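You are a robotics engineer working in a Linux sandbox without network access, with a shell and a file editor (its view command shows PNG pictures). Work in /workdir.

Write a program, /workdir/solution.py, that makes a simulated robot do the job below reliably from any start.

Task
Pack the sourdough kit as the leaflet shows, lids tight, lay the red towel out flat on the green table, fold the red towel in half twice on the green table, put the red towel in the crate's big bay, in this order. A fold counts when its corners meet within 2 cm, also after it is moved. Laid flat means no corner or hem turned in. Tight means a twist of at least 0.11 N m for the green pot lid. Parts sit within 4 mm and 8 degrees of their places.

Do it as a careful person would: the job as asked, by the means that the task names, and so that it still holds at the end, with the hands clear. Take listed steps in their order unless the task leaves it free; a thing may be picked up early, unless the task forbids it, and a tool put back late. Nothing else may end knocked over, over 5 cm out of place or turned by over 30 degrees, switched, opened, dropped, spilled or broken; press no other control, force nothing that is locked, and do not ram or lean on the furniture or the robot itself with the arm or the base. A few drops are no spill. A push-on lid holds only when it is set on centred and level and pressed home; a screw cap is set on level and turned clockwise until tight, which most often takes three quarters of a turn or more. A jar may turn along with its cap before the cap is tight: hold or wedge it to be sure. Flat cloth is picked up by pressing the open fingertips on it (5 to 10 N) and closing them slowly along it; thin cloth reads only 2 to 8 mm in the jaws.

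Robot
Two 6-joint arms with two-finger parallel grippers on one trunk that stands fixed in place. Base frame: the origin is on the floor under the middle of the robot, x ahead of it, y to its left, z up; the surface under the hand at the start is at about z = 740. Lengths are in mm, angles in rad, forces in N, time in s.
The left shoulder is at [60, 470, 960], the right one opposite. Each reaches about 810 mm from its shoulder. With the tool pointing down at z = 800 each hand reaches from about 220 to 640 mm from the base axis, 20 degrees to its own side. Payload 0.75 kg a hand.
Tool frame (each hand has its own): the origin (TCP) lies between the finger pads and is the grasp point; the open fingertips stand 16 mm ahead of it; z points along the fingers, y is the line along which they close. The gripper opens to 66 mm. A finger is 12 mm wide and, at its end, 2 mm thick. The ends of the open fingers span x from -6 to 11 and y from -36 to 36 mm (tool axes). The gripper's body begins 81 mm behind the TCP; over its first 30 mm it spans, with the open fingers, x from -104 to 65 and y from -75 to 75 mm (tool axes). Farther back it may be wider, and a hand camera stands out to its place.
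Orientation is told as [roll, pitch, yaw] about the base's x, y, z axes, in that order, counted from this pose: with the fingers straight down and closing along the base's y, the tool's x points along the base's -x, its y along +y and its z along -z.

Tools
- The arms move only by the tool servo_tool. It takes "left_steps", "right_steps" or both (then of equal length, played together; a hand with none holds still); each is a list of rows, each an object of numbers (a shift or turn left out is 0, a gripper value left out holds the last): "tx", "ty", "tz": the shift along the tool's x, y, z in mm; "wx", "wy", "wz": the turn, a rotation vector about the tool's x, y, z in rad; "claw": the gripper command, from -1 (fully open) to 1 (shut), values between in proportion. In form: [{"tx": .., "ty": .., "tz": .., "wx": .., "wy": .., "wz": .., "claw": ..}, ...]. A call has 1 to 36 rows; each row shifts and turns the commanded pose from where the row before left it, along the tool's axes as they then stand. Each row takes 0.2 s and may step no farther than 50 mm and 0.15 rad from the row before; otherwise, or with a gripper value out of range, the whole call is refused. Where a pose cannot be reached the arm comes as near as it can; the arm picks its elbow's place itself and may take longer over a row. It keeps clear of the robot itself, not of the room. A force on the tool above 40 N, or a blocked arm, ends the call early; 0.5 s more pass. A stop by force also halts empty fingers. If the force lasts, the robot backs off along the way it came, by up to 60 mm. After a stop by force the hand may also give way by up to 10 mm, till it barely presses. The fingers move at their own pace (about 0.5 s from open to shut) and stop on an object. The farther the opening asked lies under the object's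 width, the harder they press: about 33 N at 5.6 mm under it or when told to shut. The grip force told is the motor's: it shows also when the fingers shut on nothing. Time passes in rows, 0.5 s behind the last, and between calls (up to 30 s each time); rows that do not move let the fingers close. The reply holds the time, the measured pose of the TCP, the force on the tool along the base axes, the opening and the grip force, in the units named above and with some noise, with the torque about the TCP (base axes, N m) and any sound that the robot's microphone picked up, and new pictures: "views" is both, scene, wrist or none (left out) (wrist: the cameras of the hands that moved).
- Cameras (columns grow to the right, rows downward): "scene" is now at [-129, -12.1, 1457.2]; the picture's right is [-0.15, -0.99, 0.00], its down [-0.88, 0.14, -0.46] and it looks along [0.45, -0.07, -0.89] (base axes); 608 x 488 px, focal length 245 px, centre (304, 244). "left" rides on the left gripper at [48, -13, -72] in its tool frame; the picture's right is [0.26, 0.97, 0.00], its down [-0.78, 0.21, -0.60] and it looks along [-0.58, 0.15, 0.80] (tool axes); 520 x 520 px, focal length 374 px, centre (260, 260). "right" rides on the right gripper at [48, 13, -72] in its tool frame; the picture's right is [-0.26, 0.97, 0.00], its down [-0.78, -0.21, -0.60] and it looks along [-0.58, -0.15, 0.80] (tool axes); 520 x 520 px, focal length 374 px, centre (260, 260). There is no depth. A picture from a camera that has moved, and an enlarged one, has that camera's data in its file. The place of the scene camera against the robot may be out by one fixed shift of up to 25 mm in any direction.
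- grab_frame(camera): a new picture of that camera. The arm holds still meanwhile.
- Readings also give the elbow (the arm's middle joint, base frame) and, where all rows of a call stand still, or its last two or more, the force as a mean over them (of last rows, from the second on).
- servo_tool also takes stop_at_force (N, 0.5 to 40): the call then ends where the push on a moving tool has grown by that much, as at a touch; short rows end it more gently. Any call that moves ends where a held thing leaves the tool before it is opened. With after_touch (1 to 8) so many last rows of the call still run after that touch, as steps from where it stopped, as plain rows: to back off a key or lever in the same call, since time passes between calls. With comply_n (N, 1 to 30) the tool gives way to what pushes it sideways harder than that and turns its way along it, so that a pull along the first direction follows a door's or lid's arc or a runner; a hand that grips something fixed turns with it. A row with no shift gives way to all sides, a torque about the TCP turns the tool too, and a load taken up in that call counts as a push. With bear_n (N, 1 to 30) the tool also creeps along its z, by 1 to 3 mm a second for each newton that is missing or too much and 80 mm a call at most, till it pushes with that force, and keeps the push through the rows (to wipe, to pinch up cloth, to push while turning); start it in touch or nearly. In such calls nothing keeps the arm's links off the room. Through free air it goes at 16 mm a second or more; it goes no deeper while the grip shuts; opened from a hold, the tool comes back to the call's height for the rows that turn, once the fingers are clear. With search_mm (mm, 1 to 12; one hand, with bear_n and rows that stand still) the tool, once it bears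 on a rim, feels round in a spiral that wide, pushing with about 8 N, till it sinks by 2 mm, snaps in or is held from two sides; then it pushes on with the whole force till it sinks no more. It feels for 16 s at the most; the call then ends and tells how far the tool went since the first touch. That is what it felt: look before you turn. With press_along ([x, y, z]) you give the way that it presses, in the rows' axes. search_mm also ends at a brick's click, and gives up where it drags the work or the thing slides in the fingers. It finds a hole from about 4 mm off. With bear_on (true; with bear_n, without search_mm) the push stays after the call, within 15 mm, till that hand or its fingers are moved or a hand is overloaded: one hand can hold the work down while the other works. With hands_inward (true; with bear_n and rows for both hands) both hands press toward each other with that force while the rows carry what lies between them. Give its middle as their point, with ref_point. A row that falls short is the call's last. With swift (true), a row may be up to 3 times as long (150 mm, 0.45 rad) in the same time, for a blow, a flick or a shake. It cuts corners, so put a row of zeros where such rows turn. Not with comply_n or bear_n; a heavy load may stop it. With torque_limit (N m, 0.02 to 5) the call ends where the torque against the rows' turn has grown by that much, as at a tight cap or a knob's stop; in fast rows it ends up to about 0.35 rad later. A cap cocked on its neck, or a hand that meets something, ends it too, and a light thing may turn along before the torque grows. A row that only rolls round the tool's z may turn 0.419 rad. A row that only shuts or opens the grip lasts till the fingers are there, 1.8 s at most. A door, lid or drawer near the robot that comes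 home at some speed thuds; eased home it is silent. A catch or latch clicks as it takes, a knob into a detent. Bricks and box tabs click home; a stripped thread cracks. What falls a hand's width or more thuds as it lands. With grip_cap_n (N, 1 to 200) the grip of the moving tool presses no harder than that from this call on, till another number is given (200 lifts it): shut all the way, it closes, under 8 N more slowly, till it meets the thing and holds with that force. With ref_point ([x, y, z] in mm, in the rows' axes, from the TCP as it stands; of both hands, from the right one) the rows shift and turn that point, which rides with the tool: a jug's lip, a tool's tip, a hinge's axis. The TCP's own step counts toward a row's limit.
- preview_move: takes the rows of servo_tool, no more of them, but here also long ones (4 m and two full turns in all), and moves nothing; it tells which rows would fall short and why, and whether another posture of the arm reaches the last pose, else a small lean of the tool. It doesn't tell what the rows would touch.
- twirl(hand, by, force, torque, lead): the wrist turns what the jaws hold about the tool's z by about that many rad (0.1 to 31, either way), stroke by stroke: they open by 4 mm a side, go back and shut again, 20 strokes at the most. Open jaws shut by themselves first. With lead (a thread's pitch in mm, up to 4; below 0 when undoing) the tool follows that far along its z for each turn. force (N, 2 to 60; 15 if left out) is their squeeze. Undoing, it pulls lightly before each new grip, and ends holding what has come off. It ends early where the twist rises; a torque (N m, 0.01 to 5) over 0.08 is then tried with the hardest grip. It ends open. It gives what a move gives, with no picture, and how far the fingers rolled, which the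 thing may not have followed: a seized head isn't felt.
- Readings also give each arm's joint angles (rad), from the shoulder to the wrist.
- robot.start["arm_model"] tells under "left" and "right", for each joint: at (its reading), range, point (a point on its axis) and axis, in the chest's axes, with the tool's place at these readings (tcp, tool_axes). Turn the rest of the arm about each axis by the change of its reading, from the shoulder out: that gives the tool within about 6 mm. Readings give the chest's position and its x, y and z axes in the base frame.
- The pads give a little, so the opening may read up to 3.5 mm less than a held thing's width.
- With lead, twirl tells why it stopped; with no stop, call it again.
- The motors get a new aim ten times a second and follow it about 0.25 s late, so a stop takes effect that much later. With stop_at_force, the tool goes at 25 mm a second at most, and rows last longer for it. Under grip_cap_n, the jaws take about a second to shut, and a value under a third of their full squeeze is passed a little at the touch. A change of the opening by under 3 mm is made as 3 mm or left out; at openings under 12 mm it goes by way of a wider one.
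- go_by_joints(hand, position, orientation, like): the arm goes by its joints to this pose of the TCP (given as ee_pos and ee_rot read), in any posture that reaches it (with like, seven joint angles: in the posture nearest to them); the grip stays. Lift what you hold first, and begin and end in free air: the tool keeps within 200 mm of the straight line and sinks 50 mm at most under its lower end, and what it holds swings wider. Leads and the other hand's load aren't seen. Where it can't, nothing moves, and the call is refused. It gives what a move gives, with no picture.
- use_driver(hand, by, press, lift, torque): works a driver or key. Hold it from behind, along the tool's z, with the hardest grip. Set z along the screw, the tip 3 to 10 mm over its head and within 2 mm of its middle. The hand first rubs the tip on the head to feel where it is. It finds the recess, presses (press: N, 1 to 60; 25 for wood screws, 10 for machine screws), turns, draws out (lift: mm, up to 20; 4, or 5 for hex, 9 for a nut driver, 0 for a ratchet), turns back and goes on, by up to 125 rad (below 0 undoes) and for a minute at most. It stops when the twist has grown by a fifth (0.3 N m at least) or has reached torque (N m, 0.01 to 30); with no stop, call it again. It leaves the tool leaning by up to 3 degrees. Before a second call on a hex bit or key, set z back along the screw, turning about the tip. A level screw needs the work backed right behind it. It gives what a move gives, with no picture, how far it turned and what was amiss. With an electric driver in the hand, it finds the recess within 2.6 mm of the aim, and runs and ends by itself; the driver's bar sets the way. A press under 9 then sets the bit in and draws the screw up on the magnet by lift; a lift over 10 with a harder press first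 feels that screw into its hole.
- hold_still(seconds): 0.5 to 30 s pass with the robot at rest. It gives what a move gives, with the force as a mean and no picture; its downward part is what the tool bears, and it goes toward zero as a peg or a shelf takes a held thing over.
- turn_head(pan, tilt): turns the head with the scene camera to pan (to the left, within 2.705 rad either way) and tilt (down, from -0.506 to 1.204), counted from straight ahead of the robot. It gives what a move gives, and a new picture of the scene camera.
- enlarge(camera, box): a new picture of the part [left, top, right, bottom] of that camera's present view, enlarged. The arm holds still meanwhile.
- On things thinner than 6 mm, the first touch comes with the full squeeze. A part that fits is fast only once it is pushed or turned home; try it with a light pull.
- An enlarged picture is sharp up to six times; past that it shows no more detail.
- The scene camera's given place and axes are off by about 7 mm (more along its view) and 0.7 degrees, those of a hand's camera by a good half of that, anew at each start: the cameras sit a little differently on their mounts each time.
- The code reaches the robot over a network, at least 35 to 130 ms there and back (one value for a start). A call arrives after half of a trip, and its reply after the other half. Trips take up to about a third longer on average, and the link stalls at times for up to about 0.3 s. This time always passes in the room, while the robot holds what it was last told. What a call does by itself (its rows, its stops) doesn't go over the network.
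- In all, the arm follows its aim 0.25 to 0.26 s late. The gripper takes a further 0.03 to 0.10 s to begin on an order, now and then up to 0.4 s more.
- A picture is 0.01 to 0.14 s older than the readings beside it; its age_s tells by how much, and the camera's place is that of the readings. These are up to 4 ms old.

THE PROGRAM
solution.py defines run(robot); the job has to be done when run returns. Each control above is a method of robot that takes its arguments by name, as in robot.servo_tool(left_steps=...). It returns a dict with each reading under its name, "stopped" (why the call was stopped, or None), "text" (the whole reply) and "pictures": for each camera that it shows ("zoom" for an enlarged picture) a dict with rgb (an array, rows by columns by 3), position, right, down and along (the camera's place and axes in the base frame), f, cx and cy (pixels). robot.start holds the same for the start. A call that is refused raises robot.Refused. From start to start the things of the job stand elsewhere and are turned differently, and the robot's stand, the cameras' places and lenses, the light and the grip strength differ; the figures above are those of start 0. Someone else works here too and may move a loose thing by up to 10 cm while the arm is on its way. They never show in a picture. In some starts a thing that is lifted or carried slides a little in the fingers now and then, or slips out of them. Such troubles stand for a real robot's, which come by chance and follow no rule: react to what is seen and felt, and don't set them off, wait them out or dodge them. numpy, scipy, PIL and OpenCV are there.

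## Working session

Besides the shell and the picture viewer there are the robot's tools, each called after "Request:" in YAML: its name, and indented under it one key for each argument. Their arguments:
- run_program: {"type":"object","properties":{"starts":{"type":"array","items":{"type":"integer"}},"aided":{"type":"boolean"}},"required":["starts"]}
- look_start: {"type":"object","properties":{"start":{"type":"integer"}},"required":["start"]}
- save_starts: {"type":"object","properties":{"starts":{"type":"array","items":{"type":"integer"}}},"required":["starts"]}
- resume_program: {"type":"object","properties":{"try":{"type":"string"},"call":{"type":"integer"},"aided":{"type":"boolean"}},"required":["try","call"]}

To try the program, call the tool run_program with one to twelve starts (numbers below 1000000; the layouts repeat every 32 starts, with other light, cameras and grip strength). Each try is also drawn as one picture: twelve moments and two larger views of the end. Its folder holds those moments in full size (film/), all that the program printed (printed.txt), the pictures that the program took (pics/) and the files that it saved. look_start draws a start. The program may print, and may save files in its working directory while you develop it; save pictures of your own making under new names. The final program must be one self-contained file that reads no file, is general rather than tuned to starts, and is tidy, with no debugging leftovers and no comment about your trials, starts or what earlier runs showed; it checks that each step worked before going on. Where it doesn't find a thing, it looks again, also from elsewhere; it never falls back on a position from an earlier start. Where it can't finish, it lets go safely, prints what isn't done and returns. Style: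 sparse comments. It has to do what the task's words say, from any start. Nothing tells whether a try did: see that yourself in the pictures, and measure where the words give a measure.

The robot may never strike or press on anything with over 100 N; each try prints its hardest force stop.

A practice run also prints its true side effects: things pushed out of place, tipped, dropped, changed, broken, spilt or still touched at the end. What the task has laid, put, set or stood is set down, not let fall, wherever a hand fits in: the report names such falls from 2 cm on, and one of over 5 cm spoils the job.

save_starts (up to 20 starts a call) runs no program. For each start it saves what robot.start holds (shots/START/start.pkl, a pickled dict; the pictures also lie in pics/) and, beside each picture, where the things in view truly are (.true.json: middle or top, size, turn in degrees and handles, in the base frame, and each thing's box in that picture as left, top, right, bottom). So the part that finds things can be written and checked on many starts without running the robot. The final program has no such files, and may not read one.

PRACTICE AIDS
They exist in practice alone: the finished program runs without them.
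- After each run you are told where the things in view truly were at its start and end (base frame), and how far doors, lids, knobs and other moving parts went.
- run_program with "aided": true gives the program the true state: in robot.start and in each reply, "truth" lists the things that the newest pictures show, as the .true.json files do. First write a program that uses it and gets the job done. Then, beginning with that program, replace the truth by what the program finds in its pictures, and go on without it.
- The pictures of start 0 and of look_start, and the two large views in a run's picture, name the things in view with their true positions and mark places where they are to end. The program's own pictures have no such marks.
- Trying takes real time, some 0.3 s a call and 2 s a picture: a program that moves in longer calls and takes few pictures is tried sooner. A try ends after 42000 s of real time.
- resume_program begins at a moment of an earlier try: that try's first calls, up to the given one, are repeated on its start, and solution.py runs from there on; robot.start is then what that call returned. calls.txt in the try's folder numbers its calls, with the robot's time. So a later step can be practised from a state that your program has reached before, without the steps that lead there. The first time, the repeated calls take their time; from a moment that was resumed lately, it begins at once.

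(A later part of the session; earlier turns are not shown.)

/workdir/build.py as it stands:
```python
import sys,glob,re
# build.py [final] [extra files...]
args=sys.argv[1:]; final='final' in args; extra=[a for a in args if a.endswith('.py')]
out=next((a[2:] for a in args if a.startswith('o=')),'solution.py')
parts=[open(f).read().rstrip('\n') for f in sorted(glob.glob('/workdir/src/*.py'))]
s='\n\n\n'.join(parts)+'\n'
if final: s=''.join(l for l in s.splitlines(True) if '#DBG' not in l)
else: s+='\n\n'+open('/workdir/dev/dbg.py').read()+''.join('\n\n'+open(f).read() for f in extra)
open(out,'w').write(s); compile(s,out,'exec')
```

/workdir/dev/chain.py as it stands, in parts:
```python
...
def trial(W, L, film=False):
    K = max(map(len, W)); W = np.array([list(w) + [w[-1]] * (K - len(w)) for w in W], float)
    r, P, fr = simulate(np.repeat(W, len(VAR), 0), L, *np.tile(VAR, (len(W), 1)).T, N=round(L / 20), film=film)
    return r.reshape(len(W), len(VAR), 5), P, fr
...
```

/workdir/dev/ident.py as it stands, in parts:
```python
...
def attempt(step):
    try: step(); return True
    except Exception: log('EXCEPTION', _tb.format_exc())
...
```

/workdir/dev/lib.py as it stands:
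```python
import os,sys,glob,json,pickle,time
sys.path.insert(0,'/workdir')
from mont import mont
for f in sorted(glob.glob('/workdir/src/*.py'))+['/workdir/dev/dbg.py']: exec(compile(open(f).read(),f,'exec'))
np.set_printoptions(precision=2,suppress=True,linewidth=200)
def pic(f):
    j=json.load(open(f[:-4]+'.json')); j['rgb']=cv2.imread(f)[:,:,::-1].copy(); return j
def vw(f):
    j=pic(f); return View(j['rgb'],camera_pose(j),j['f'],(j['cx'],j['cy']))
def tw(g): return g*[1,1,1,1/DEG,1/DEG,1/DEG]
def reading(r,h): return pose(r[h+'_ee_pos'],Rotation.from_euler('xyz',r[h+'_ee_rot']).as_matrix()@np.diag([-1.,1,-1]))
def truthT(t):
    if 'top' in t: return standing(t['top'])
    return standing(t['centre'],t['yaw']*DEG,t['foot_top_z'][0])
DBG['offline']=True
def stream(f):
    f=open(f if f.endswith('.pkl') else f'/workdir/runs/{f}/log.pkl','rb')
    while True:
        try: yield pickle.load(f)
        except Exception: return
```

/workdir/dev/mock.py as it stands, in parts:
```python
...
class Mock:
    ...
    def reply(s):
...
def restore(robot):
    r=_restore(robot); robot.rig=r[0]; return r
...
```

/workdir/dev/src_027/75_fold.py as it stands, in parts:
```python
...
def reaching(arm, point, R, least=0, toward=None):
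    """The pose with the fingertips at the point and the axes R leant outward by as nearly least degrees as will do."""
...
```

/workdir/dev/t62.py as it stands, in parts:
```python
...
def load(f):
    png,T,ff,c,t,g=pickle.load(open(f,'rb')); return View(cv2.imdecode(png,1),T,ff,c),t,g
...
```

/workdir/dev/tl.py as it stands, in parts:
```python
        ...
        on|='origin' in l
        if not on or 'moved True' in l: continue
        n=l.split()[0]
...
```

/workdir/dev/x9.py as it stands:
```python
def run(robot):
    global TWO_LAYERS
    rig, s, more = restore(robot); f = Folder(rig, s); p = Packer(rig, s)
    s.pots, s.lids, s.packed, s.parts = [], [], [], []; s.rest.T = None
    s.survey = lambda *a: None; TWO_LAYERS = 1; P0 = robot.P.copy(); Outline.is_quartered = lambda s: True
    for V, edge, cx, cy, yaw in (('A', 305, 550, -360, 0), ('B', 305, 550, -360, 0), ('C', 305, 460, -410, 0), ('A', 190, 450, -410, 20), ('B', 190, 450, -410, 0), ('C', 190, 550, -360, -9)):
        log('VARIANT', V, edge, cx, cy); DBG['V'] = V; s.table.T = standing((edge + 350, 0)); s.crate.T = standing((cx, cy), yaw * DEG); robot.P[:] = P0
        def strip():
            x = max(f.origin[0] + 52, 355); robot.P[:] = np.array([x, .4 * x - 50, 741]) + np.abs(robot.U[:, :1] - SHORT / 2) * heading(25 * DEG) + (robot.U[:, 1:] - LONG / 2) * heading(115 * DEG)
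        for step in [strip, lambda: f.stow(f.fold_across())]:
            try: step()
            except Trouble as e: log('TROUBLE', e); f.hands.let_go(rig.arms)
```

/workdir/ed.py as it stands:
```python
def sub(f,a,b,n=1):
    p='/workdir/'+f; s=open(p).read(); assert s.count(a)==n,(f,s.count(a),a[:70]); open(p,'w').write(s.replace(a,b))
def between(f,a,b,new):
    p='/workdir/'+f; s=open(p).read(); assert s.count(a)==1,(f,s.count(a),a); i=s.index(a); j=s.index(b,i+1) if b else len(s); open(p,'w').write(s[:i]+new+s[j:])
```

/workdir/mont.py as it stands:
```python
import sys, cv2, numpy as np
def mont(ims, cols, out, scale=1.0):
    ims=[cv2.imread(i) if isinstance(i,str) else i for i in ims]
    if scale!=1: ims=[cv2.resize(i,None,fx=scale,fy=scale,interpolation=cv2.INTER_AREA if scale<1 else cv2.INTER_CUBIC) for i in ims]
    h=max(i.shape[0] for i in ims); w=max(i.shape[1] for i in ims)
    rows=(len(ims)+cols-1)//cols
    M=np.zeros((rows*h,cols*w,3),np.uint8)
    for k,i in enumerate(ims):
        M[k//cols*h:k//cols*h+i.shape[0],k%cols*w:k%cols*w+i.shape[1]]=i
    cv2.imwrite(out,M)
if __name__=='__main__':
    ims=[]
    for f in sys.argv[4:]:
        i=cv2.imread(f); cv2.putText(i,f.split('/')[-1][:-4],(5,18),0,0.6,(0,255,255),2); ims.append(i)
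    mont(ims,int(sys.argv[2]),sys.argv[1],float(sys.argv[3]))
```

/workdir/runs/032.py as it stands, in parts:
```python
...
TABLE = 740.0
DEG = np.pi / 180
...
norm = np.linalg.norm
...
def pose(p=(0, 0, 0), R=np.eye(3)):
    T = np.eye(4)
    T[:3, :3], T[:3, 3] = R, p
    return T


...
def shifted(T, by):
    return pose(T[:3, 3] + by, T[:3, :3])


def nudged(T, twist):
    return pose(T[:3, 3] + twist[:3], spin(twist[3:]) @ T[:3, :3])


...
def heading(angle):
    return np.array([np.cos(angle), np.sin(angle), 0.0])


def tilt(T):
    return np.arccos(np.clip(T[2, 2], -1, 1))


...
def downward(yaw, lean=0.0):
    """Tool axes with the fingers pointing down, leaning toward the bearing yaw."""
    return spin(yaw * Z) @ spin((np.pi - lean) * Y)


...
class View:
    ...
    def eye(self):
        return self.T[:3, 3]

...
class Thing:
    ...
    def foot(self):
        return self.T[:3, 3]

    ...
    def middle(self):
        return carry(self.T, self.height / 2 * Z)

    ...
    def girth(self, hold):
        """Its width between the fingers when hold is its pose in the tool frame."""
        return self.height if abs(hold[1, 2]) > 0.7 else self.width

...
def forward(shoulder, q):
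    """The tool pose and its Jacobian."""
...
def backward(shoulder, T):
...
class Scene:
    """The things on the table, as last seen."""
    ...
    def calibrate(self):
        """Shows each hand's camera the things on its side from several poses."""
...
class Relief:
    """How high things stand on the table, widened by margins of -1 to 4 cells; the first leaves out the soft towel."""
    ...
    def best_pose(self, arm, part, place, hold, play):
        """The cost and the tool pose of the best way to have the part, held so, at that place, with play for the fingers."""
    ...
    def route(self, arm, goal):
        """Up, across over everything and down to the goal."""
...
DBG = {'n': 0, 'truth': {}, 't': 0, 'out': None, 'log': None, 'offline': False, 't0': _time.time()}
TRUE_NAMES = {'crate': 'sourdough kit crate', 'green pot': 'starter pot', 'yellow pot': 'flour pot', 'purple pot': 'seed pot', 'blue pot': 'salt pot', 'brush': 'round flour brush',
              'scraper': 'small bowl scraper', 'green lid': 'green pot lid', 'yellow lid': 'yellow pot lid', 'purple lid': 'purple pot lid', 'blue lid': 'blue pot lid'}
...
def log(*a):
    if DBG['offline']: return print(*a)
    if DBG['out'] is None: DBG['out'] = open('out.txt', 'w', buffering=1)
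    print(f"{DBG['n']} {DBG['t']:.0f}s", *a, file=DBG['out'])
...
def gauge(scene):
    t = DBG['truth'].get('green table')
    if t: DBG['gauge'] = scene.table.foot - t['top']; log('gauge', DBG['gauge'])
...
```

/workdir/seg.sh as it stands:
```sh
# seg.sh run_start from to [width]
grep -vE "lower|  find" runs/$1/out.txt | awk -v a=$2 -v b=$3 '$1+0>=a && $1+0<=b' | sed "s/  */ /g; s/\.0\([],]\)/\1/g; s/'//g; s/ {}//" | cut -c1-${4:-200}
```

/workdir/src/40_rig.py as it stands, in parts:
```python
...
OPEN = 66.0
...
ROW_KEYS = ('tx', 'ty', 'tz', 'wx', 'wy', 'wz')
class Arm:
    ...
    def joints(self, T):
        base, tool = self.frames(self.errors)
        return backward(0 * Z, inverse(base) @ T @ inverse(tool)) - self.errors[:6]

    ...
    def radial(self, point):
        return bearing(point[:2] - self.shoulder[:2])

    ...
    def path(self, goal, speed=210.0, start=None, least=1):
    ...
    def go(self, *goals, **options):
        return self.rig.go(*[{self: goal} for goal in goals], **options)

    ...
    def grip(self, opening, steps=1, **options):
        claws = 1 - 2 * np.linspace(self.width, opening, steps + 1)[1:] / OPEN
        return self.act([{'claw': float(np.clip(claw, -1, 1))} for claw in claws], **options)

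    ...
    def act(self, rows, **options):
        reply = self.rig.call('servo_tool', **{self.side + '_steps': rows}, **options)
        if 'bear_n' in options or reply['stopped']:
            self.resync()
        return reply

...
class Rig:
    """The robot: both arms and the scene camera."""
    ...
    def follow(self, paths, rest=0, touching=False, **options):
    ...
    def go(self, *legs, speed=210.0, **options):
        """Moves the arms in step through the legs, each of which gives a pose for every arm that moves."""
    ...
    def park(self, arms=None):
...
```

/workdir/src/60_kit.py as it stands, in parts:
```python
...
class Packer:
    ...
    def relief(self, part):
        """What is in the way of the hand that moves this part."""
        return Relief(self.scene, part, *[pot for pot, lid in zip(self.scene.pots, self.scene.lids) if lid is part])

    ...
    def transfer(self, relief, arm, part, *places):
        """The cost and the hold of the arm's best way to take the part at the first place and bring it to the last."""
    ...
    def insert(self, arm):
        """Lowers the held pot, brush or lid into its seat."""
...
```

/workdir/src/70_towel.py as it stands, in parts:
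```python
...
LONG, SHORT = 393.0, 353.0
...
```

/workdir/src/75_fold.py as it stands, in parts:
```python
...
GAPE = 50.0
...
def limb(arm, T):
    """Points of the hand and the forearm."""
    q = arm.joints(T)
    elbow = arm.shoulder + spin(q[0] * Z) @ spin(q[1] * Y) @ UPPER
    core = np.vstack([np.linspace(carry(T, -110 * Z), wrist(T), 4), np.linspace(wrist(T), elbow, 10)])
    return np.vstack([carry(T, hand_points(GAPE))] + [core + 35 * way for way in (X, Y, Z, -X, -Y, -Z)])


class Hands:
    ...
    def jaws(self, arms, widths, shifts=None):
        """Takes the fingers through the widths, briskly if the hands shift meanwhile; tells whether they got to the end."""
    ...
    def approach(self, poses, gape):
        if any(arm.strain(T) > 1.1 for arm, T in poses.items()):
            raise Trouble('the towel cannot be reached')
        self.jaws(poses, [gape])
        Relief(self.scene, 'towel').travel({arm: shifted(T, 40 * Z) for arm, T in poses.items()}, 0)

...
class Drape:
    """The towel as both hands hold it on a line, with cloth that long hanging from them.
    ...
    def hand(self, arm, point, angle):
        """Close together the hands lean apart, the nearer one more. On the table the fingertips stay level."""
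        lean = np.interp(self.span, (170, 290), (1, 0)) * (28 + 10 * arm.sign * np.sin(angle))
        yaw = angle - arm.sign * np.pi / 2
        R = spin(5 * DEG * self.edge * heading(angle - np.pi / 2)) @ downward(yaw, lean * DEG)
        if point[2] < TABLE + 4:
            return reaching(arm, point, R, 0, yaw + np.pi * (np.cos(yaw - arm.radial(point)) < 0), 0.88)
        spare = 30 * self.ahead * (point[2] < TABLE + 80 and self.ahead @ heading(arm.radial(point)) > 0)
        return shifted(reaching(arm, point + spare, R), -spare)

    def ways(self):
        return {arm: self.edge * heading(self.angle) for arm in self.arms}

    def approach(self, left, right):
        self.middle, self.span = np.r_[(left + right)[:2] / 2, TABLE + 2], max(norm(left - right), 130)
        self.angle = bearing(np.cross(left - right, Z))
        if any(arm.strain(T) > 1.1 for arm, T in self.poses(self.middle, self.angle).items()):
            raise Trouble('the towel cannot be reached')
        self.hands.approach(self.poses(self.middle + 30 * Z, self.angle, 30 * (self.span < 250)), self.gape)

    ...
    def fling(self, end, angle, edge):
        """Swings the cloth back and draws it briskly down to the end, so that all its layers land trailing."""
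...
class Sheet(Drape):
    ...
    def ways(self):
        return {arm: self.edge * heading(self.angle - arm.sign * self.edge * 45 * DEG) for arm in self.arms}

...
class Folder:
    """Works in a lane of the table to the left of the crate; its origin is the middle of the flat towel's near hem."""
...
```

```bash
cd /workdir && python3 - <<'E'
from ed import *
f='src/75_fold.py'
sub(f,"(28 + 10 * arm.sign * np.sin(angle))","(25 + 9 * arm.sign * np.sin(angle))")
between(f,"        spare = 30 * self.ahead","\n    def ways(self):\n        return {arm: self.edge * heading(self.angle) for","""        outward = heading(arm.radial(point))
        spare = (10 + 25 * (point[2] < TABLE + 80) * max(self.ahead @ outward, 0)) * outward
        return shifted(reaching(arm, point + spare, R, ease=0.8), -spare)
""")
E
python3 dev/mock.py runs/021_start10/ck_0172_flat.pkl 0 dev/x9.py 2>&1 | sed -E "s/array\([^)]*\), //g; s/, \[0, 0, 0\]//g; s/'//g; s/  */ /g; s/(left|right), [0-9.]*, //g; s/moved True//; s/strain//" | grep -vE "look|flung|TROUBLE the towel does" | cut -c1-46 | tr '\n' '|' | sed 's/VARIANT/\n/g'
cat > dev/x13.py <<'E'
def clear(rig, s, p):
    for _ in range(2):
        for part in sorted([t for t in s.parts if t.T is not None], key=lambda t: -t.height) + [s.rest]:
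            if part.T is None or part.foot[1] > 520: continue
            cost, hold, arm = min(((*p.transfer(p.relief(part), arm, part, part.T), arm) for arm in rig.arms), key=lambda o: o[0] + 40 * (o[2] is rig.right))
            if hold is None: log('CLEAR cannot', part.name); continue
            T = p.relief(part).best_pose(arm, part, part.T, hold, 22)[1]
            arm.grip(part.girth(hold) + 22)
            rig.follow({arm: Relief(s).route(arm, shifted(T, 45 * Z)) + arm.path(T, 90, shifted(T, 45 * Z))})
            arm.grip(0); log('CLEAR', part.name, arm.side, arm.width, 'real %.0f' % (_time.time() - DBG['t0']))
            spot = np.array([340, s.table.foot[1] + arm.sign * 680, TABLE + 150])
            arm.go(shifted(T, 130 * Z), reaching(arm, spot, downward(arm.radial(spot))), speed=240)
            arm.grip(OPEN); part.T = None
        s.survey()
        left = [t for t in DBG['now'] if t['name'] in list(TRUE_NAMES.values())[1:] + ['scraper rest'] and t['centre'][2] > 700 and t['centre'][1] < 520]
        log('CLEAR left', [(t['name'], t['centre']) for t in left])
        if not left: break
        for part in s.parts:
            if TRUE_NAMES[part.name] not in [t['name'] for t in left]: part.T = None
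    s.parts, s.pots, s.lids, s.packed, s.rest.T, s.scraper.was_held, p.set_rest_aside = [], [], [], [s.brush, s.scraper], None, True, lambda: None
_survey = Scene.survey
def survey(self, *a):
    old = dict(DBG['truth']); _survey(self, *a); DBG['now'] = [t for k, t in DBG['truth'].items() if old.get(k) is not t]
Scene.survey = survey
E
cat > dev/x14.py <<'E'
def run(robot):
    rig = Rig(robot); s = Scene(rig); p, f = Packer(rig, s), Folder(rig, s)
    DBG.update(cap=10 * 60)
    s.survey(); gauge(s); s.calibrate(); clear(rig, s, p)
    d = Drape(f.hands, (LONG - GAPE) / 2); f.hands.jaws(rig.arms, [0])
    d.approach(np.array([420, 70, 742.]), np.array([420, -70, 742.])); d.middle[2] += 100; f.hands.jaws(rig.arms, [0])
    for end, angle, edge in (((357, 45), 0, 1), ((310, 10), 0, 1), ((480, -5), -63, -1), ((433, -5), -63, -1)):
        log('FLING', end); attempt(lambda: d.fling(np.r_[end, TABLE + 40], angle * DEG, edge))
E
python3 build.py dev/ident.py dev/x13.py dev/x14.py; python3 - <<'E'
import pickle
print([t['name'] for t in pickle.load(open('/workdir/runs/032_start10/start.pkl','rb'))['truth']])
E
```

```text
RESUME mock 0|
 A 305 550 -360| near 32  [0.44 0.26]|  [(16), (33)]| near 32  [0. 0.28]| near 31  [0. 0.18]|pinch left [501.56 164.56 742. ] lean 17 [-10.|pinch right [374.96 105.23 742. ] lean 33 [ -6| near 29  [0. 0.27]| near 37  [0.53 0.64]|  [(14), (39)]| near 36  [0.5 0.64]|  [(17), (33)]| near 38  [0.03 0.64]|  [(33), (33)]|pinch right [461.02 19.65 742. ] lean 14 [-4.4|  [(12)]|  [(7)]|
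 B 305 550 -360| near 32  [0.4 0.12]|  [(16), (33)]| near 32  [0.15 0.14]| near 32  [0.08 0.03]|pinch left [504.95 157.32 742. ] lean 17 [-9.6|pinch right [378.35 97.99 742. ] lean 33 [ -6.| near 30  [0.14 0.13]| near 37  [0.51 0.54]|  [(14), (38)]| near 30  [0.5 0.58]|  [(25), (25)]| near 30  [0. 0.05]|  [(25), (25)]| near 30  [0.42 0.55]| near 30  [0.37 0.01]|  [(25), (25)]| near 30  [0.4 0.04]| near 32  [0.35 0. ]| near 29  [0.49 0.14]| near 29  [0.27 0. ]| near 29  [0 0]|pinch right [387.71 42.27 742. ] lean 8 [-2.73|  [(11)]|  [(8)]|
 C 305 460 -410| near 32  [0.4 0.12]|  [(16), (33)]| near 32  [0.15 0.14]| near 33  [0.08 0.03]|pinch left [505.12 157.42 742. ] lean 17 [-9.6|pinch right [378.36 97.96 742. ] lean 33 [ -6.| near 30  [0.14 0.13]| near 38  [0.51 0.54]|  [(14), (38)]| near 30  [0.51 0.58]|  [(25), (25)]| near 30  [0 0]|  [(25), (25)]| near 30  [0.46 0.59]| near 31  [0.31 0.12]|  [(25), (25)]| near 30  [1.13 0. ]|  [(42), (21)]| near 26  [1.33 0. ]| near 30  [0.79 0. ]|  [(32), (17)]| near 31  [0.44 0. ]| near 30  [0.37 0. ]| near 31  [0.33 0. ]| near 31  [0.32 0. ]| near 31  [0.07 0. ]|pinch right [387.17 -22.34 742. ] lean 8 [-3.7|  [(7)]|  [(7)]|
 A 190 450 -410| near 32  [0.18 0.05]|  [(16), (33)]| near 32  [0. 0.07]| near 32  [0 0]|pinch left [489.95 159.65 742. ] lean 17 [-9.9|pinch right [362.97 100.55 742. ] lean 33 [ -5| near 30  [0. 0.06]| near 37  [0.52 0.65]|  [(14), (36)]| near 38  [0.48 0.38]|  [(16), (33)]| near 37  [0. 0.58]| near 38  [0. 0.49]|  [(24), (33)]| near 35  [0. 0.52]| near 36  [0.51 0.62]| near 36  [0. 0.43]| near 36  [0. 0.18]|pinch right [409.1 15.24 742. ] lean 8 [-3.94 | near 511  [0. 0.75]|  [(7)]|  [(7)]|
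 B 190 450 -410| near 32  [0.34 0. ]|  [(16), (33)]| near 31  [0 0]| near 33  [0 0]|pinch left [493.15 152.4 742. ] lean 17 [-9.52|pinch right [366.26 93.16 742. ] lean 33 [ -6.| near 30  [0 0]| near 38  [0.57 0.65]|  [(14), (36)]| near 30  [0.56 0.51]|  [(25), (25)]| near 30  [0 0]|  [(25), (25)]| near 30  [0.45 0.57]| near 30  [0.64 0.29]|  [(25), (25)]| near 31  [0.66 0.32]| near 35  [0.62 0.26]| near 31  [0.75 0.4 ]| near 31  [0.54 0.18]| near 31  [0.21 0. ]|pinch right [338.59 50.29 742. ] lean 8 [-2.31|  [(7)]|  [(7)]|
 C 190 550 -360| near 32  [0.34 0. ]|  [(16), (33)]| near 31  [0 0]| near 33  [0 0]|pinch left [493.17 152.4 742. ] lean 17 [-9.52|pinch right [366.27 93.17 742. ] lean 33 [ -6.| near 30  [0 0]| near 38  [0.57 0.65]|  [(14), (36)]| near 30  [0.56 0.51]|  [(25), (25)]| near 30  [0 0]|  [(25), (25)]| near 30  [0.51 0.56]| near 31  [0.59 0.4 ]|  [(25), (25)]| near 30  [1.35 0.2 ]|  [(38), (21)]| near 20  [1.13 0. ]| near 30  [0.92 0. ]|  [(32), (17)]| near 31  [0.36 0. ]| near 30  [0.29 0. ]| near 31  [0.25 0. ]| near 31  [0.24 0. ]| near 31  [0. 0.]|pinch right [345.02 -22.37 742. ] lean 8 [-3.5|  [(16)]|  [(7)]|time 464.99999999998846|['sourdough kit crate', 'starter pot', 'flour pot', 'seed pot', 'salt pot', 'round flour brush', 'small bowl scraper', 'green pot lid', 'yellow pot lid', 'purple pot lid', 'blue pot lid', 'red towel', 'green table', "crate's big bay", 'scraper rest']
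```

Request:
run_program:
  starts: [10]
  aided: true

```text
start 10: the program ran to its end; ended at 204 s after 114 calls; force stops 0; side effects: sk starter on the floor; sk starter lid on the floor; sk flour lid on the floor; sk seed on the floor; sk seed lid on the floor; sk salt on the floor; picture: runs/033_start10/film.png
truly, at the start (base frame, mm): sourdough kit crate middle [568.0, -272.0, 758.0], turned 57.0 degrees; starter pot middle [577.0, 436.0, 771.0], turned -83.0 degrees; flour pot middle [328.0, 559.0, 768.0], turned 99.0 degrees; seed pot middle [663.0, 446.0, 765.0], turned -128.0 degrees; salt pot middle [674.0, 184.0, 762.0], turned -143.0 degrees; round flour brush middle [582.0, 232.0, 768.0], turned -7.0 degrees; small bowl scraper middle [305.0, 435.0, 776.0], turned -86.0 degrees; green pot lid middle [409.0, 451.0, 747.0], turned -75.0 degrees; yellow pot lid middle [494.0, 332.0, 747.0], turned 78.0 degrees; purple pot lid middle [353.0, 287.0, 747.0], turned -14.0 degrees; blue pot lid middle [599.0, 100.0, 747.0], turned 80.0 degrees; red towel middle [406.0, 58.0, 758.0], its own corners [[461.0, 75.0, 741.0], [524.0, 0.0, 759.0], [342.0, 39.0, 741.0], [322.0, 189.0, 741.0]], 29% lying open; green table top [600.0, 80.0, 740.0], turned -90.0 degrees; crate's big bay top [516.0, -238.0, 745.0], turned 57.0 degrees; scraper rest middle [305.0, 435.0, 749.0], turned -86.0 degrees
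truly, at the end (base frame, mm):
```

```bash
cd /workdir; bash seg.sh 033_start10 20 200 230 | grep -E "CLEAR|FLING|flung|moved|!|EXC|Error"; python3 - <<'E'
import sys; sys.path.insert(0,'/workdir/dev')
from lib import *
t=0;n=0
for name,k,r,_ in stream('033_start10'):
    if k.get('swift') and n<6:
        rows=k.get('left_steps') or k.get('right_steps'); n+=1
        print(len(rows),[int(norm([x['tx'],x['ty'],x['tz']])) for x in rows],'dt %.2f'%(r['time_s']-t),{a:b for a,b in r.items() if 'reach' in a}, r['stopped'], _)
    t=r.get('time_s',t)
E
```

```text
32 39s CLEAR green pot left 50.5 real 77
34 43s ! servo_tool {heard: thud}
37 52s CLEAR scraper left 2.8 real 100
39 59s ! servo_tool {heard: thud, thud}
42 67s CLEAR brush left 36.2 real 127
44 72s ! servo_tool {heard: thud}
47 79s CLEAR purple pot left 40.5 real 151
49 84s ! servo_tool {heard: thud}
52 92s CLEAR blue pot left 35.5 real 182
54 97s ! servo_tool {heard: thud}
57 104s CLEAR green lid left 52.5 real 214
59 108s ! servo_tool {heard: thud}
62 115s CLEAR yellow lid left 48.0 real 240
64 120s ! servo_tool {heard: thud}
67 127s CLEAR purple lid left 42.5 real 274
69 132s ! servo_tool {heard: thud}
72 140s CLEAR blue lid left 38.0 real 302
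74 146s ! servo_tool {heard: thud, thud}
77 154s CLEAR scraper rest left 11.8 real 329
79 162s ! servo_tool {heard: thud}
86 165s CLEAR left []
90 174s FLING (357, 45)
91 178s moved True [(left, array([ 0.6, -2.3, 0.4]), 0, 25, [-1.2, 0, 1.6]), (right, array([ 0.5, -0.9, 4.4]), 0, 25, [6.4, 5.5, 1.6])]
93 180s flung 179.6 [(array([1.7, 1.6, 0.5]), 0.0), (array([-0.6, 0.7, -2. ]), 0.0)]
94 180s CLOTH flung [[461, 75, 741], [524, 0, 759], [342, 39, 741], [322, 189, 741]] 0.29 811.0
95 181s moved True [(left, array([ 3.1, -1.3, 2.8]), 0, 25, [3.6, -2, 0.4]), (right, array([ 0.5, 0.5, -1.2]), 0, 25, [5, 5.5, -1.9])]
96 181s FLING (310, 10)
97 184s moved True [(left, array([ 2.9, -1.1, 1.5]), 0, 25, [0.4, -0.9, 3.2]), (right, array([2. , 0.9, 2.2]), 0, 25, [0.6, 1.4, 2.8])]
99 186s flung 185.7 [(array([ 0.2, -1.8, -2.3]), 0.0), (array([ 3.3, -0.3, -2.3]), 0.0)]
100 186s CLOTH flung [[461, 75, 741], [524, 0, 759], [342, 39, 741], [322, 189, 741]] 0.29 811.0
101 187s moved True [(left, array([ 1.5, -2.3, 2.5]), 0, 25, [1.1, -0.9, 0.7]), (right, array([2.2, 0.3, 1. ]), 0, 25, [1.8, 2.9, 1.8])]
102 187s FLING (480, -5)
103 193s moved True [(left, array([ 0.2, -1.9, 1.7]), 0, 20, [-1.6, 0.5, 1.4]), (right, array([ 0.5, -0.5, -1.1]), 0, 33, [1.2, 3, 2.4])]
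105 196s flung 195.5 [(array([ 2. , -3.6, 6.6]), 0.0), (array([ 1.1, -0.6, -5.7]), 0.0)]
106 196s CLOTH flung [[461, 75, 741], [524, 0, 759], [342, 39, 741], [322, 189, 741]] 0.29 811.0
107 197s moved True [(left, array([ 0.3, -2.9, 2. ]), 0, 33, [-9.1, 6.1, 1.6]), (right, array([0.3, 1.6, 1.3]), 0, 33, [1.3, 2.8, 2.2])]
108 197s FLING (433, -5)
109 201s moved True [(left, array([-0.3, -3.3, 2.6]), 0, 16, [1.1, -1.1, 2.1]), (right, array([-2. , 0.8, 0. ]), 0, 33, [0.9, 1.5, 2.9])]
111 203s flung 202.7 [(array([ 2.7, -2.7, 9.6]), 0.0), (array([ 2.7, -0.1, -4.3]), 0.0)]
112 203s CLOTH flung [[461, 75, 741], [524, 0, 759], [342, 39, 741], [322, 189, 741]] 0.29 811.0
113 204s moved True [(left, array([ 2.3, -2.9, 6. ]), 0, 26, [1.3, -1.5, 1.5]), (right, array([1.5, 1.3, 1. ]), 0, 33, [0.3, 2.6, 2.2])]
5 [91, 85, 119, 143, 41] dt 2.10 {} None 372.9843850135803
5 [93, 86, 121, 143, 44] dt 1.90 {} None 388.0770139694214
5 [87, 90, 128, 138, 31] dt 2.10 {} None 402.61873483657837
5 [90, 90, 128, 138, 30] dt 1.90 {} None 416.2436263561249
```

```bash
cd /workdir && python3 - <<'E'
import sys; sys.path.insert(0,'/workdir/dev')
from lib import *
t=0
for i,(name,k,r,_) in enumerate(stream('033_start10')):
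    if i>88:
        rows=k.get('left_steps') or k.get('right_steps') or []
        print(i,name,len(rows),k.get('swift'),r.get('time_s'),'extra %.2f'%(r.get('time_s',t)-t-.2*len(rows)))
    if i==92: print(r['text'][:900])
    t=r.get('time_s',t)
E
sed -n 90,100p runs/033_start10/calls.txt | cut -c1-150
```

```text
89 servo_tool 1 None 174.3 extra 0.90
90 servo_tool 13 None 177.5 extra 0.60
91 enlarge 0 None None extra 0.00
92 servo_tool 5 True 179.6 extra 1.10
time_s: 179.6
left_ee_pos: [374.0, 117.7, 829.4]
left_ee_rot: [0.03, -0.419, -1.574]
left_ft_force: [5.5, -4.4, -3.1]
left_ft_torque: [0.07, 0.02, -0.02]
left_grip_width: 0.0
left_grip_force: 25.2
left_joint angles: [0.721, 0.442, 0.0, 1.833, 0.513, 0.625, -1.232]
left_elbow: [196.9, 349.9, 1205.9]
right_ee_pos: [375.4, -25.5, 829.3]
right_ee_rot: [0.005, -0.444, 1.571]
right_ft_force: [6.5, 7.1, -3.2]
right_ft_torque: [-0.07, 0.04, -0.02]
right_grip_width: 0.0
right_grip_force: 25.6
right_joint angles: [0.848, 0.625, 0.0, 1.503, 0.445, 0.726, -1.018]
right_elbow: [208.1, -302.0, 1168.1]
left joints allow a turn about the tool's z of: [1.745, -4.189]
right joints allow a turn about the tool's z of: [4.014, -1.92]
chest position: [0.0, 0.1, 959.9]
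chest axes: [[1.0, 0.0, 0.0], [0.0, 1.0, 0.0], [0.0, 0.0, 1.0]]
head pan, tilt: [0.0, 0.848]
93 enlarge 0 None None extra 0.00
94 servo_tool 3 None 180.8 extra 0.60
95 enlarge 0 None None extra 0.00
96 servo_tool 12 None 183.8 extra 0.60
97 enlarge 0 None None extra 0.00
98 servo_tool 5 True 185.7 extra 0.90
99 enlarge 0 None None extra 0.00
100 servo_tool 3 None 186.9 extra 0.60
101 enlarge 0 None None extra 0.00
102 servo_tool 29 None 193.4 extra 0.70
103 enlarge 0 None None extra 0.00
104 servo_tool 5 True 195.5 extra 1.10
105 enlarge 0 None None extra 0.00
106 servo_tool 3 None 196.9 extra 0.80
107 enlarge 0 None None extra 0.00
108 servo_tool 16 None 200.8 extra 0.70
109 enlarge 0 None None extra 0.00
110 servo_tool 5 True 202.7 extra 0.90
111 enlarge 0 None None extra 0.00
112 servo_tool 3 None 203.9 extra 0.60
113 enlarge 0 None None extra 0.00
90 174.3 s servo_tool
91 177.5 s servo_tool
92 177.6 s enlarge
93 179.6 s servo_tool
94 179.6 s enlarge
95 180.8 s servo_tool
96 180.8 s enlarge
97 183.8 s servo_tool
98 183.9 s enlarge
99 185.7 s servo_tool
100 185.8 s enlarge
```

```bash
cd /workdir && python3 - <<'E'
import sys; sys.path.insert(0,'/workdir/dev')
from lib import *
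prev=None
for i,(name,k,r,_) in enumerate(stream('033_start10')):
    if k.get('swift'):
        for h,sg in (('left',1),('right',-1)):
            T=reading(prev,h); sh=np.array([60,470*sg,960.]); Q=[backward(sh,T)]
            for row in k[h+'_steps']: T=T@nudged(pose(),np.array([row[x] for x in ROW_KEYS])); Q.append(backward(sh,T))
            D=np.abs(np.diff(Q,axis=0)); print(h[0],D.max(1),D.argmax(1),end='  ')
        print()
    if 'left_ee_pos' in r: prev=r
E
```

```text
l [0.57 0.31 0.39 0.62 0.13] [2 4 2 2 2]  r [0.19 0.38 0.41 0.54 0.15] [5 5 5 2 2]  
l [0.45 0.2  0.47 0.54 0.12] [2 2 2 2 4]  r [0.51 0.27 0.37 0.57 0.12] [2 4 2 2 4]  
l [0.35 0.51 0.58 0.51 0.35] [4 2 2 4 4]  r [0.32 0.4  0.45 0.58 0.11] [2 5 5 2 4]  
l [0.35 0.41 0.46 0.35 0.35] [2 2 2 1 4]  r [0.45 0.35 0.33 0.56 0.11] [2 5 5 2 4]  
```

```bash
cd /workdir && cat > dev/x14.py <<'E'
def run(robot):
    rig = Rig(robot); arm = rig.right; rig.park()
    arm.go(pose([480, -470, 1000], downward(0))); q0 = backward(arm.shoulder, arm.command)
    for j, steps in ((0, (.15, .25, .33)), (1, (.2, .3)), (2, (.15, .22, .28, .34)), (4, (.2, .26, .32, .38, .44)), (5, (.3, .38, .44)), (7, (.25, .31, .37, .43, .5, .6))):
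        for d in steps:
            dq = np.eye(6)[j] * d * (-1 if j in (1, 2, 4) else 1) if j < 6 else np.array([0, -.5, 1, 0, -.5, 0]) * d
            rows = [arm.row(forward(arm.shoulder, q0 + dq * (1 - k % 2))[0], True) for k in range(8)]
            t = rig.reply['time_s']; r = arm.act(rows, swift=True)
            print(j, d, int(norm([rows[0][x] for x in ROW_KEYS[:3]])), '%.2f' % ((r['time_s'] - t - .6) / 8), r['stopped'], [k for k in r if 'reach' in k])
E
python3 build.py dev/ident.py dev/x14.py
```

```text
(no output)
```

Request:
run_program:
  starts: [10]
  aided: true

```text
start 10: the program ran to its end; ended at 57 s after 25 calls; force stops 0; side effects: none; picture: runs/034_start10/film.png
truly, at the start (base frame, mm): sourdough kit crate middle [568.0, -272.0, 758.0], turned 57.0 degrees; starter pot middle [577.0, 436.0, 771.0], turned -83.0 degrees; flour pot middle [328.0, 559.0, 768.0], turned 99.0 degrees; seed pot middle [663.0, 446.0, 765.0], turned -128.0 degrees; salt pot middle [674.0, 184.0, 762.0], turned -143.0 degrees; round flour brush middle [582.0, 232.0, 768.0], turned -7.0 degrees; small bowl scraper middle [305.0, 435.0, 776.0], turned -86.0 degrees; green pot lid middle [409.0, 451.0, 747.0], turned -75.0 degrees; yellow pot lid middle [494.0, 332.0, 747.0], turned 78.0 degrees; purple pot lid middle [353.0, 287.0, 747.0], turned -14.0 degrees; blue pot lid middle [599.0, 100.0, 747.0], turned 80.0 degrees; red towel middle [406.0, 58.0, 758.0], its own corners [[461.0, 75.0, 741.0], [524.0, 0.0, 759.0], [342.0, 39.0, 741.0], [322.0, 189.0, 741.0]], 29% lying open; green table top [600.0, 80.0, 740.0], turned -90.0 degrees; crate's big bay top [516.0, -238.0, 745.0], turned 57.0 degrees; scraper rest middle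 [305.0, 435.0, 749.0], turned -86.0 degrees
truly, at the end (base frame, mm): sourdough kit crate middle [568.0, -272.0, 758.0], turned 57.0 degrees; starter pot middle [577.0, 436.0, 771.0], turned -83.0 degrees; flour pot middle [328.0, 559.0, 768.0], turned 99.0 degrees; seed pot middle [663.0, 446.0, 765.0], turned -128.0 degrees; salt pot middle [674.0, 184.0, 762.0], turned -143.0 degrees; round flour brush middle [582.0, 232.0, 768.0], turned -7.0 degrees; small bowl scraper middle [305.0, 435.0, 776.0], turned -86.0 degrees; green pot lid middle [409.0, 451.0, 747.0], turned -75.0 degrees; yellow pot lid middle [494.0, 332.0, 747.0], turned 78.0 degrees; purple pot lid middle [353.0, 287.0, 747.0], turned -14.0 degrees; blue pot lid middle [599.0, 100.0, 747.0], turned 80.0 degrees; red towel middle [406.0, 58.0, 758.0], its own corners [[461.0, 75.0, 741.0], [524.0, 0.0, 759.0], [342.0, 39.0, 741.0], [322.0, 189.0, 741.0]], 29% lying open; green table top [600.0, 80.0, 740.0], turned -90.0 degrees; crate's big bay top [516.0, -238.0, 745.0], turned 57.0 degrees; scraper rest middle [305.0, 435.0, 749.0], turned -86.0 degrees
0 0.15 62 0.19 None []
0 0.25 104 0.20 None []
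0 0.33 137 0.19 None []
1 0.2 84 0.20 None []
1 0.3 126 0.19 None []
2 0.15 57 0.20 None []
2 0.22 83 0.20 None []
2 0.28 106 0.20 None []
2 0.34 129 0.21 None []
4 0.2 39 0.19 None []
4 0.26 51 0.21 None []
4 0.32 63 0.19 None []
4 0.38 75 0.21 None []
4 0.44 87 0.19 None []
5 0.3 0 0.22 None []
5 0.38 0 0.19 None []
5 0.44 0 0.20 None []
7 0.25 49 0.19 None []
7 0.31 61 0.20 None []
7 0.37 75 0.19 None []
7 0.43 88 0.20 None []
7 0.5 105 0.23 None []
7 0.6 129 0.26 None []
```

```bash
cd /workdir && cat runs/034_start10/printed.txt | head -40
```

```text
0 0.15 62 0.19 None []
0 0.25 104 0.20 None []
0 0.33 137 0.19 None []
1 0.2 84 0.20 None []
1 0.3 126 0.19 None []
2 0.15 57 0.20 None []
2 0.22 83 0.20 None []
2 0.28 106 0.20 None []
2 0.34 129 0.21 None []
4 0.2 39 0.19 None []
4 0.26 51 0.21 None []
4 0.32 63 0.19 None []
4 0.38 75 0.21 None []
4 0.44 87 0.19 None []
5 0.3 0 0.22 None []
5 0.38 0 0.19 None []
5 0.44 0 0.20 None []
7 0.25 49 0.19 None []
7 0.31 61 0.20 None []
7 0.37 75 0.19 None []
7 0.43 88 0.20 None []
7 0.5 105 0.23 None []
7 0.6 129 0.26 None []
```

```bash
cd /workdir && cat > dev/t72.py <<'E'
def run(robot):
    rig, s, more = restore(robot); f = Folder(rig, s)
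    np.set_printoptions(precision=2)
    for name, end, angle, edge in (('A305', (480, -5), -63, -1), ('A190', (433, -5), -63, -1), ('B305', (357, 45), 0, 1), ('B190', (310, 45), 0, 1)):
      for slack in (0, 20, 35, 50):
        swing = np.array([(80, 1.1), (170, 1.1), (260, 1.1), (145, .88), (45, .34), (15, .19)]) * (edge, 183)
        Q = {}; near = []; E = []
        for b, z in swing:
            m = np.r_[end, TABLE + z] + b * heading(angle * DEG); Ts = []
            for arm in rig.arms:
                p = m + arm.sign * 71 * heading((angle + 90) * DEG); R = downward((angle - arm.sign * 90) * DEG, (25 + 9 * arm.sign * np.sin(angle * DEG)) * DEG)
                sp = (10 + slack) * heading(arm.radial(p)); T = shifted(reaching(arm, p + sp, R, ease=.8), -sp)
                Ts.append(T); Q.setdefault(arm, []).append(arm.joints(T)); E.append(int(180 - tilt(T) / DEG))
            near.append(cKDTree(limb(rig.left, Ts[0])).query(limb(rig.right, Ts[1]))[0].min())
        D = np.abs(np.diff(np.hstack([Q[a] for a in rig.arms]), axis=0))
        print(name, slack, 'near', int(min(near)), E[0::2], E[1::2], D.max(1), D.argmax(1), 'q5min %.2f' % min(np.array(q)[:, 4].min() for q in Q.values()))
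E
python3 dev/mock.py runs/021_start10/ck_0172_flat.pkl 0 dev/t72.py
```

```text
RESUME mock 0
A305 0 near 27 [17, 16, 16, 16, 17, 22] [33, 34, 52, 33, 33, 33] [0.44 0.45 0.52 0.52 0.21] [8 2 2 8 4] q5min 0.47
A305 20 near 27 [20, 16, 16, 16, 20, 26] [33, 39, 58, 33, 33, 33] [0.35 0.55 0.64 0.54 0.2 ] [ 4 11 11  4  4] q5min 0.47
A305 35 near 28 [21, 16, 16, 15, 23, 29] [33, 43, 63, 36, 33, 33] [0.35 0.75 0.86 0.55 0.2 ] [ 4 11 11  4  4] q5min 0.47
A305 50 near 30 [24, 15, 16, 15, 26, 33] [33, 48, 70, 41, 33, 33] [0.45 1.03 1.16 0.56 0.19] [11 11 11  4  4] q5min 0.47
A190 0 near 28 [16, 16, 16, 16, 16, 17] [33, 33, 48, 33, 33, 33] [0.5  0.38 0.43 0.51 0.2 ] [2 2 2 8 4] q5min 0.47
A190 20 near 27 [16, 16, 16, 16, 16, 19] [33, 36, 55, 33, 33, 33] [0.36 0.54 0.55 0.51 0.14] [ 8 11 11  8  4] q5min 0.47
A190 35 near 27 [16, 16, 16, 16, 18, 22] [33, 39, 59, 33, 33, 33] [0.24 0.63 0.72 0.51 0.2 ] [ 8 11 11  8  4] q5min 0.47
A190 50 near 27 [18, 16, 16, 16, 20, 25] [33, 44, 66, 37, 33, 33] [0.32 0.88 0.99 0.49 0.2 ] [11 11 11  4  4] q5min 0.47
B305 0 near 29 [25, 25, 36, 25, 25, 25] [25, 32, 51, 26, 25, 25] [0.48 0.37 0.44 0.62 0.12] [ 2 10  2  8 10] q5min 0.52
B305 20 near 29 [25, 25, 40, 25, 25, 25] [25, 37, 56, 31, 25, 25] [0.48 0.48 0.56 0.54 0.12] [ 2 11 11  2 10] q5min 0.52
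B305 35 near 29 [25, 26, 44, 25, 25, 25] [26, 41, 62, 34, 25, 25] [0.42 0.7  0.79 0.54 0.12] [ 2 11 11  2 10] q5min 0.50
B305 50 near 29 [25, 30, 47, 25, 25, 25] [29, 44, 69, 37, 25, 25] [0.36 1.12 1.22 0.54 0.12] [11 11 11  2 10] q5min 0.45
B190 0 near 29 [25, 25, 27, 25, 25, 25] [25, 25, 40, 25, 25, 25] [0.51 0.49 0.69 0.53 0.12] [8 2 2 8 3] q5min 0.43
B190 20 near 29 [25, 25, 31, 25, 25, 25] [25, 29, 46, 25, 25, 25] [0.38 0.35 0.48 0.53 0.12] [ 2 11  2  8  3] q5min 0.43
B190 35 near 29 [25, 25, 34, 25, 25, 25] [25, 32, 49, 26, 25, 25] [0.38 0.41 0.48 0.47 0.12] [ 2 11 11  8  3] q5min 0.43
B190 50 near 29 [25, 25, 38, 25, 25, 25] [25, 36, 55, 29, 25, 25] [0.38 0.58 0.66 0.47 0.12] [ 2 11 11  2  3] q5min 0.43
time 0
```

```bash
cd /workdir && sed -i 's/reaching(arm, p + sp, R, ease=.8)/reaching(arm, p + sp, R, 0, angle * DEG + np.pi * (np.cos(angle * DEG - arm.radial(p)) < 0), ease=.8)/' dev/t72.py && OMP_NUM_THREADS=1 python3 dev/mock.py runs/021_start10/ck_0172_flat.pkl 0 dev/t72.py
```

```text
RESUME mock 0
A305 0 near 32 [23, 16, 16, 16, 23, 29] [33, 33, 43, 33, 33, 33] [0.42 0.45 0.52 0.52 0.16] [8 2 2 8 4] q5min 0.47
A305 20 near 32 [27, 16, 16, 16, 27, 35] [33, 34, 50, 33, 33, 33] [0.31 0.45 0.52 0.52 0.19] [4 2 2 8 5] q5min 0.47
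A305 35 near 32 [30, 17, 16, 17, 32, 41] [33, 38, 54, 33, 33, 33] [0.36 0.42 0.6  0.48 0.24] [4 9 9 4 5] q5min 0.40
A305 50 near 34 [34, 17, 16, 19, 37, 50] [33, 41, 62, 35, 33, 33] [0.36 0.96 1.16 0.5  0.44] [4 9 9 4 5] q5min 0.24
A190 0 near 32 [17, 16, 16, 16, 17, 20] [33, 33, 41, 33, 33, 33] [0.51 0.38 0.43 0.51 0.17] [2 2 2 8 4] q5min 0.47
A190 20 near 33 [19, 16, 16, 16, 19, 24] [33, 33, 45, 33, 33, 33] [0.36 0.42 0.43 0.51 0.17] [ 8 10  2  8  4] q5min 0.47
A190 35 near 32 [21, 16, 16, 16, 23, 29] [33, 34, 50, 33, 33, 33] [0.24 0.44 0.53 0.51 0.16] [ 8 10 10  8  4] q5min 0.47
A190 50 near 32 [24, 16, 16, 16, 26, 32] [33, 37, 54, 33, 33, 33] [0.23 0.45 0.55 0.46 0.16] [ 4 10 10  4  5] q5min 0.34
B305 0 near 29 [25, 25, 30, 25, 25, 25] [25, 28, 44, 25, 25, 25] [0.48 0.37 0.48 0.64 0.12] [ 2 10 10  8 10] q5min 0.52
B305 20 near 29 [25, 25, 34, 25, 25, 25] [25, 31, 50, 26, 25, 25] [0.48 0.43 0.49 0.54 0.12] [ 2 10 10  2 10] q5min 0.52
B305 35 near 29 [25, 25, 36, 25, 25, 25] [25, 35, 57, 29, 25, 25] [0.39 0.61 0.75 0.54 0.12] [ 2  9  9  2 10] q5min 0.35
B305 50 near 29 [25, 26, 41, 25, 25, 25] [26, 39, 64, 32, 25, 25] [0.35 1.17 1.33 0.54 0.12] [10  9  9  2 10] q5min 0.27
B190 0 near 29 [25, 25, 25, 25, 25, 25] [25, 25, 34, 25, 25, 25] [0.51 0.52 0.72 0.53 0.12] [8 2 2 8 3] q5min 0.43
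B190 20 near 29 [25, 25, 26, 25, 25, 25] [25, 26, 39, 25, 25, 25] [0.38 0.35 0.53 0.53 0.12] [ 2 10  2  8  3] q5min 0.43
B190 35 near 29 [25, 25, 29, 25, 25, 25] [25, 28, 44, 25, 25, 25] [0.38 0.37 0.46 0.49 0.12] [ 2 10 10  8  3] q5min 0.43
B190 50 near 29 [25, 25, 31, 25, 25, 25] [25, 30, 49, 26, 25, 25] [0.38 0.43 0.57 0.47 0.12] [2 9 9 2 3] q5min 0.43
time 0
```

```bash
cd /workdir/dev && cat > t73.py <<'E'
import numpy as np, chain
np.set_printoptions(precision=0, suppress=True, linewidth=200)
chain.VAR=np.array([(tau,d,e) for tau in (.05,.12,.2) for d in (2.,) for e in (9810*30,9810*120)])
P=[[(80,1.1),(170,1.1),(260,1.1),(145,.88),(45,.34),(15,.19)],
[(60,1.1),(160,1.1),(260,1.1),(140,.78),(40,.3),(15,.19)],
[(60,1.1),(160,1.1),(260,1.05),(140,.72),(40,.28),(15,.19)],
[(40,1.2),(150,1.15),(260,1.03),(140,.8),(35,.33),(10,.19)],
[(40,1.08),(150,1.08),(260,1.0),(140,.65),(40,.25),(15,.19)],
[(140,1.08),(260,1.05),(140,.78),(40,.3),(15,.19)]]
for k in (1,1.27):
    W=[[((215-b)*k**-1,z*183*k**-1) for b,z in p] for p in P]
    r,Pf,_=chain.trial(W,175/k)
    for p,x in zip(P,r): print(k,p[2:5],'end',x[:,0],'next',x[:,1],'x',x[:,4]*k)
E
OMP_NUM_THREADS=1 python3 t73.py
```

```text
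1 [(260, 1.1), (145, 0.88), (45, 0.34)] end [ 9. 25. 32. 43. 46. 54.] next [12. 27. 33. 43. 47. 54.] x [  1. -13. -19. -23. -20. -20.]
1 [(260, 1.1), (140, 0.78), (40, 0.3)] end [-3. 15. 24. 36. 40. 48.] next [ 2. 17. 26. 37. 41. 49.] x [  2. -15. -24. -30. -26. -28.]
1 [(260, 1.05), (140, 0.72), (40, 0.28)] end [-4. 12. 22. 33. 38. 45.] next [ 1. 14. 24. 34. 39. 46.] x [ -3. -20. -32. -39. -34. -37.]
1 [(260, 1.03), (140, 0.8), (35, 0.33)] end [-2. 20. 25. 38. 41. 49.] next [ 3. 21. 27. 39. 42. 49.] x [  8. -10. -19. -25. -21. -23.]
1 [(260, 1.0), (140, 0.65), (40, 0.25)] end [-11.   6.  18.  28.  34.  40.] next [-6.  8. 20. 29. 35. 41.] x [ -9. -25. -39. -48. -43. -46.]
1 [(140, 0.78), (40, 0.3), (15, 0.19)] end [-2. 26. 32. 43. 44. 52.] next [ 3. 27. 32. 43. 45. 52.] x [  1. -20. -28. -33. -30. -31.]
1.27 [(260, 1.1), (145, 0.88), (45, 0.34)] end [31. 51. 48. 56. 59. 63.] next [35. 51. 50. 56. 60. 63.] x [-13. -19. -21. -21. -13. -13.]
1.27 [(260, 1.1), (140, 0.78), (40, 0.3)] end [21. 43. 40. 51. 53. 59.] next [26. 43. 43. 51. 55. 59.] x [-19. -31. -32. -34. -23. -23.]
1.27 [(260, 1.05), (140, 0.72), (40, 0.28)] end [18. 39. 37. 48. 50. 57.] next [23. 39. 39. 48. 51. 58.] x [-27. -41. -42. -46. -33. -33.]
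1.27 [(260, 1.03), (140, 0.8), (35, 0.33)] end [22. 45. 41. 50. 54. 58.] next [28. 44. 44. 50. 55. 59.] x [-16. -26. -29. -31. -19. -19.]
1.27 [(260, 1.0), (140, 0.65), (40, 0.25)] end [11. 33. 32. 44. 46. 54.] next [16. 34. 34. 44. 47. 55.] x [-35. -52. -53. -58. -43. -44.]
1.27 [(140, 0.78), (40, 0.3), (15, 0.19)] end [29. 40. 44. 48. 54. 58.] next [30. 40. 45. 48. 55. 58.] x [-25. -29. -35. -36. -29. -29.]
```

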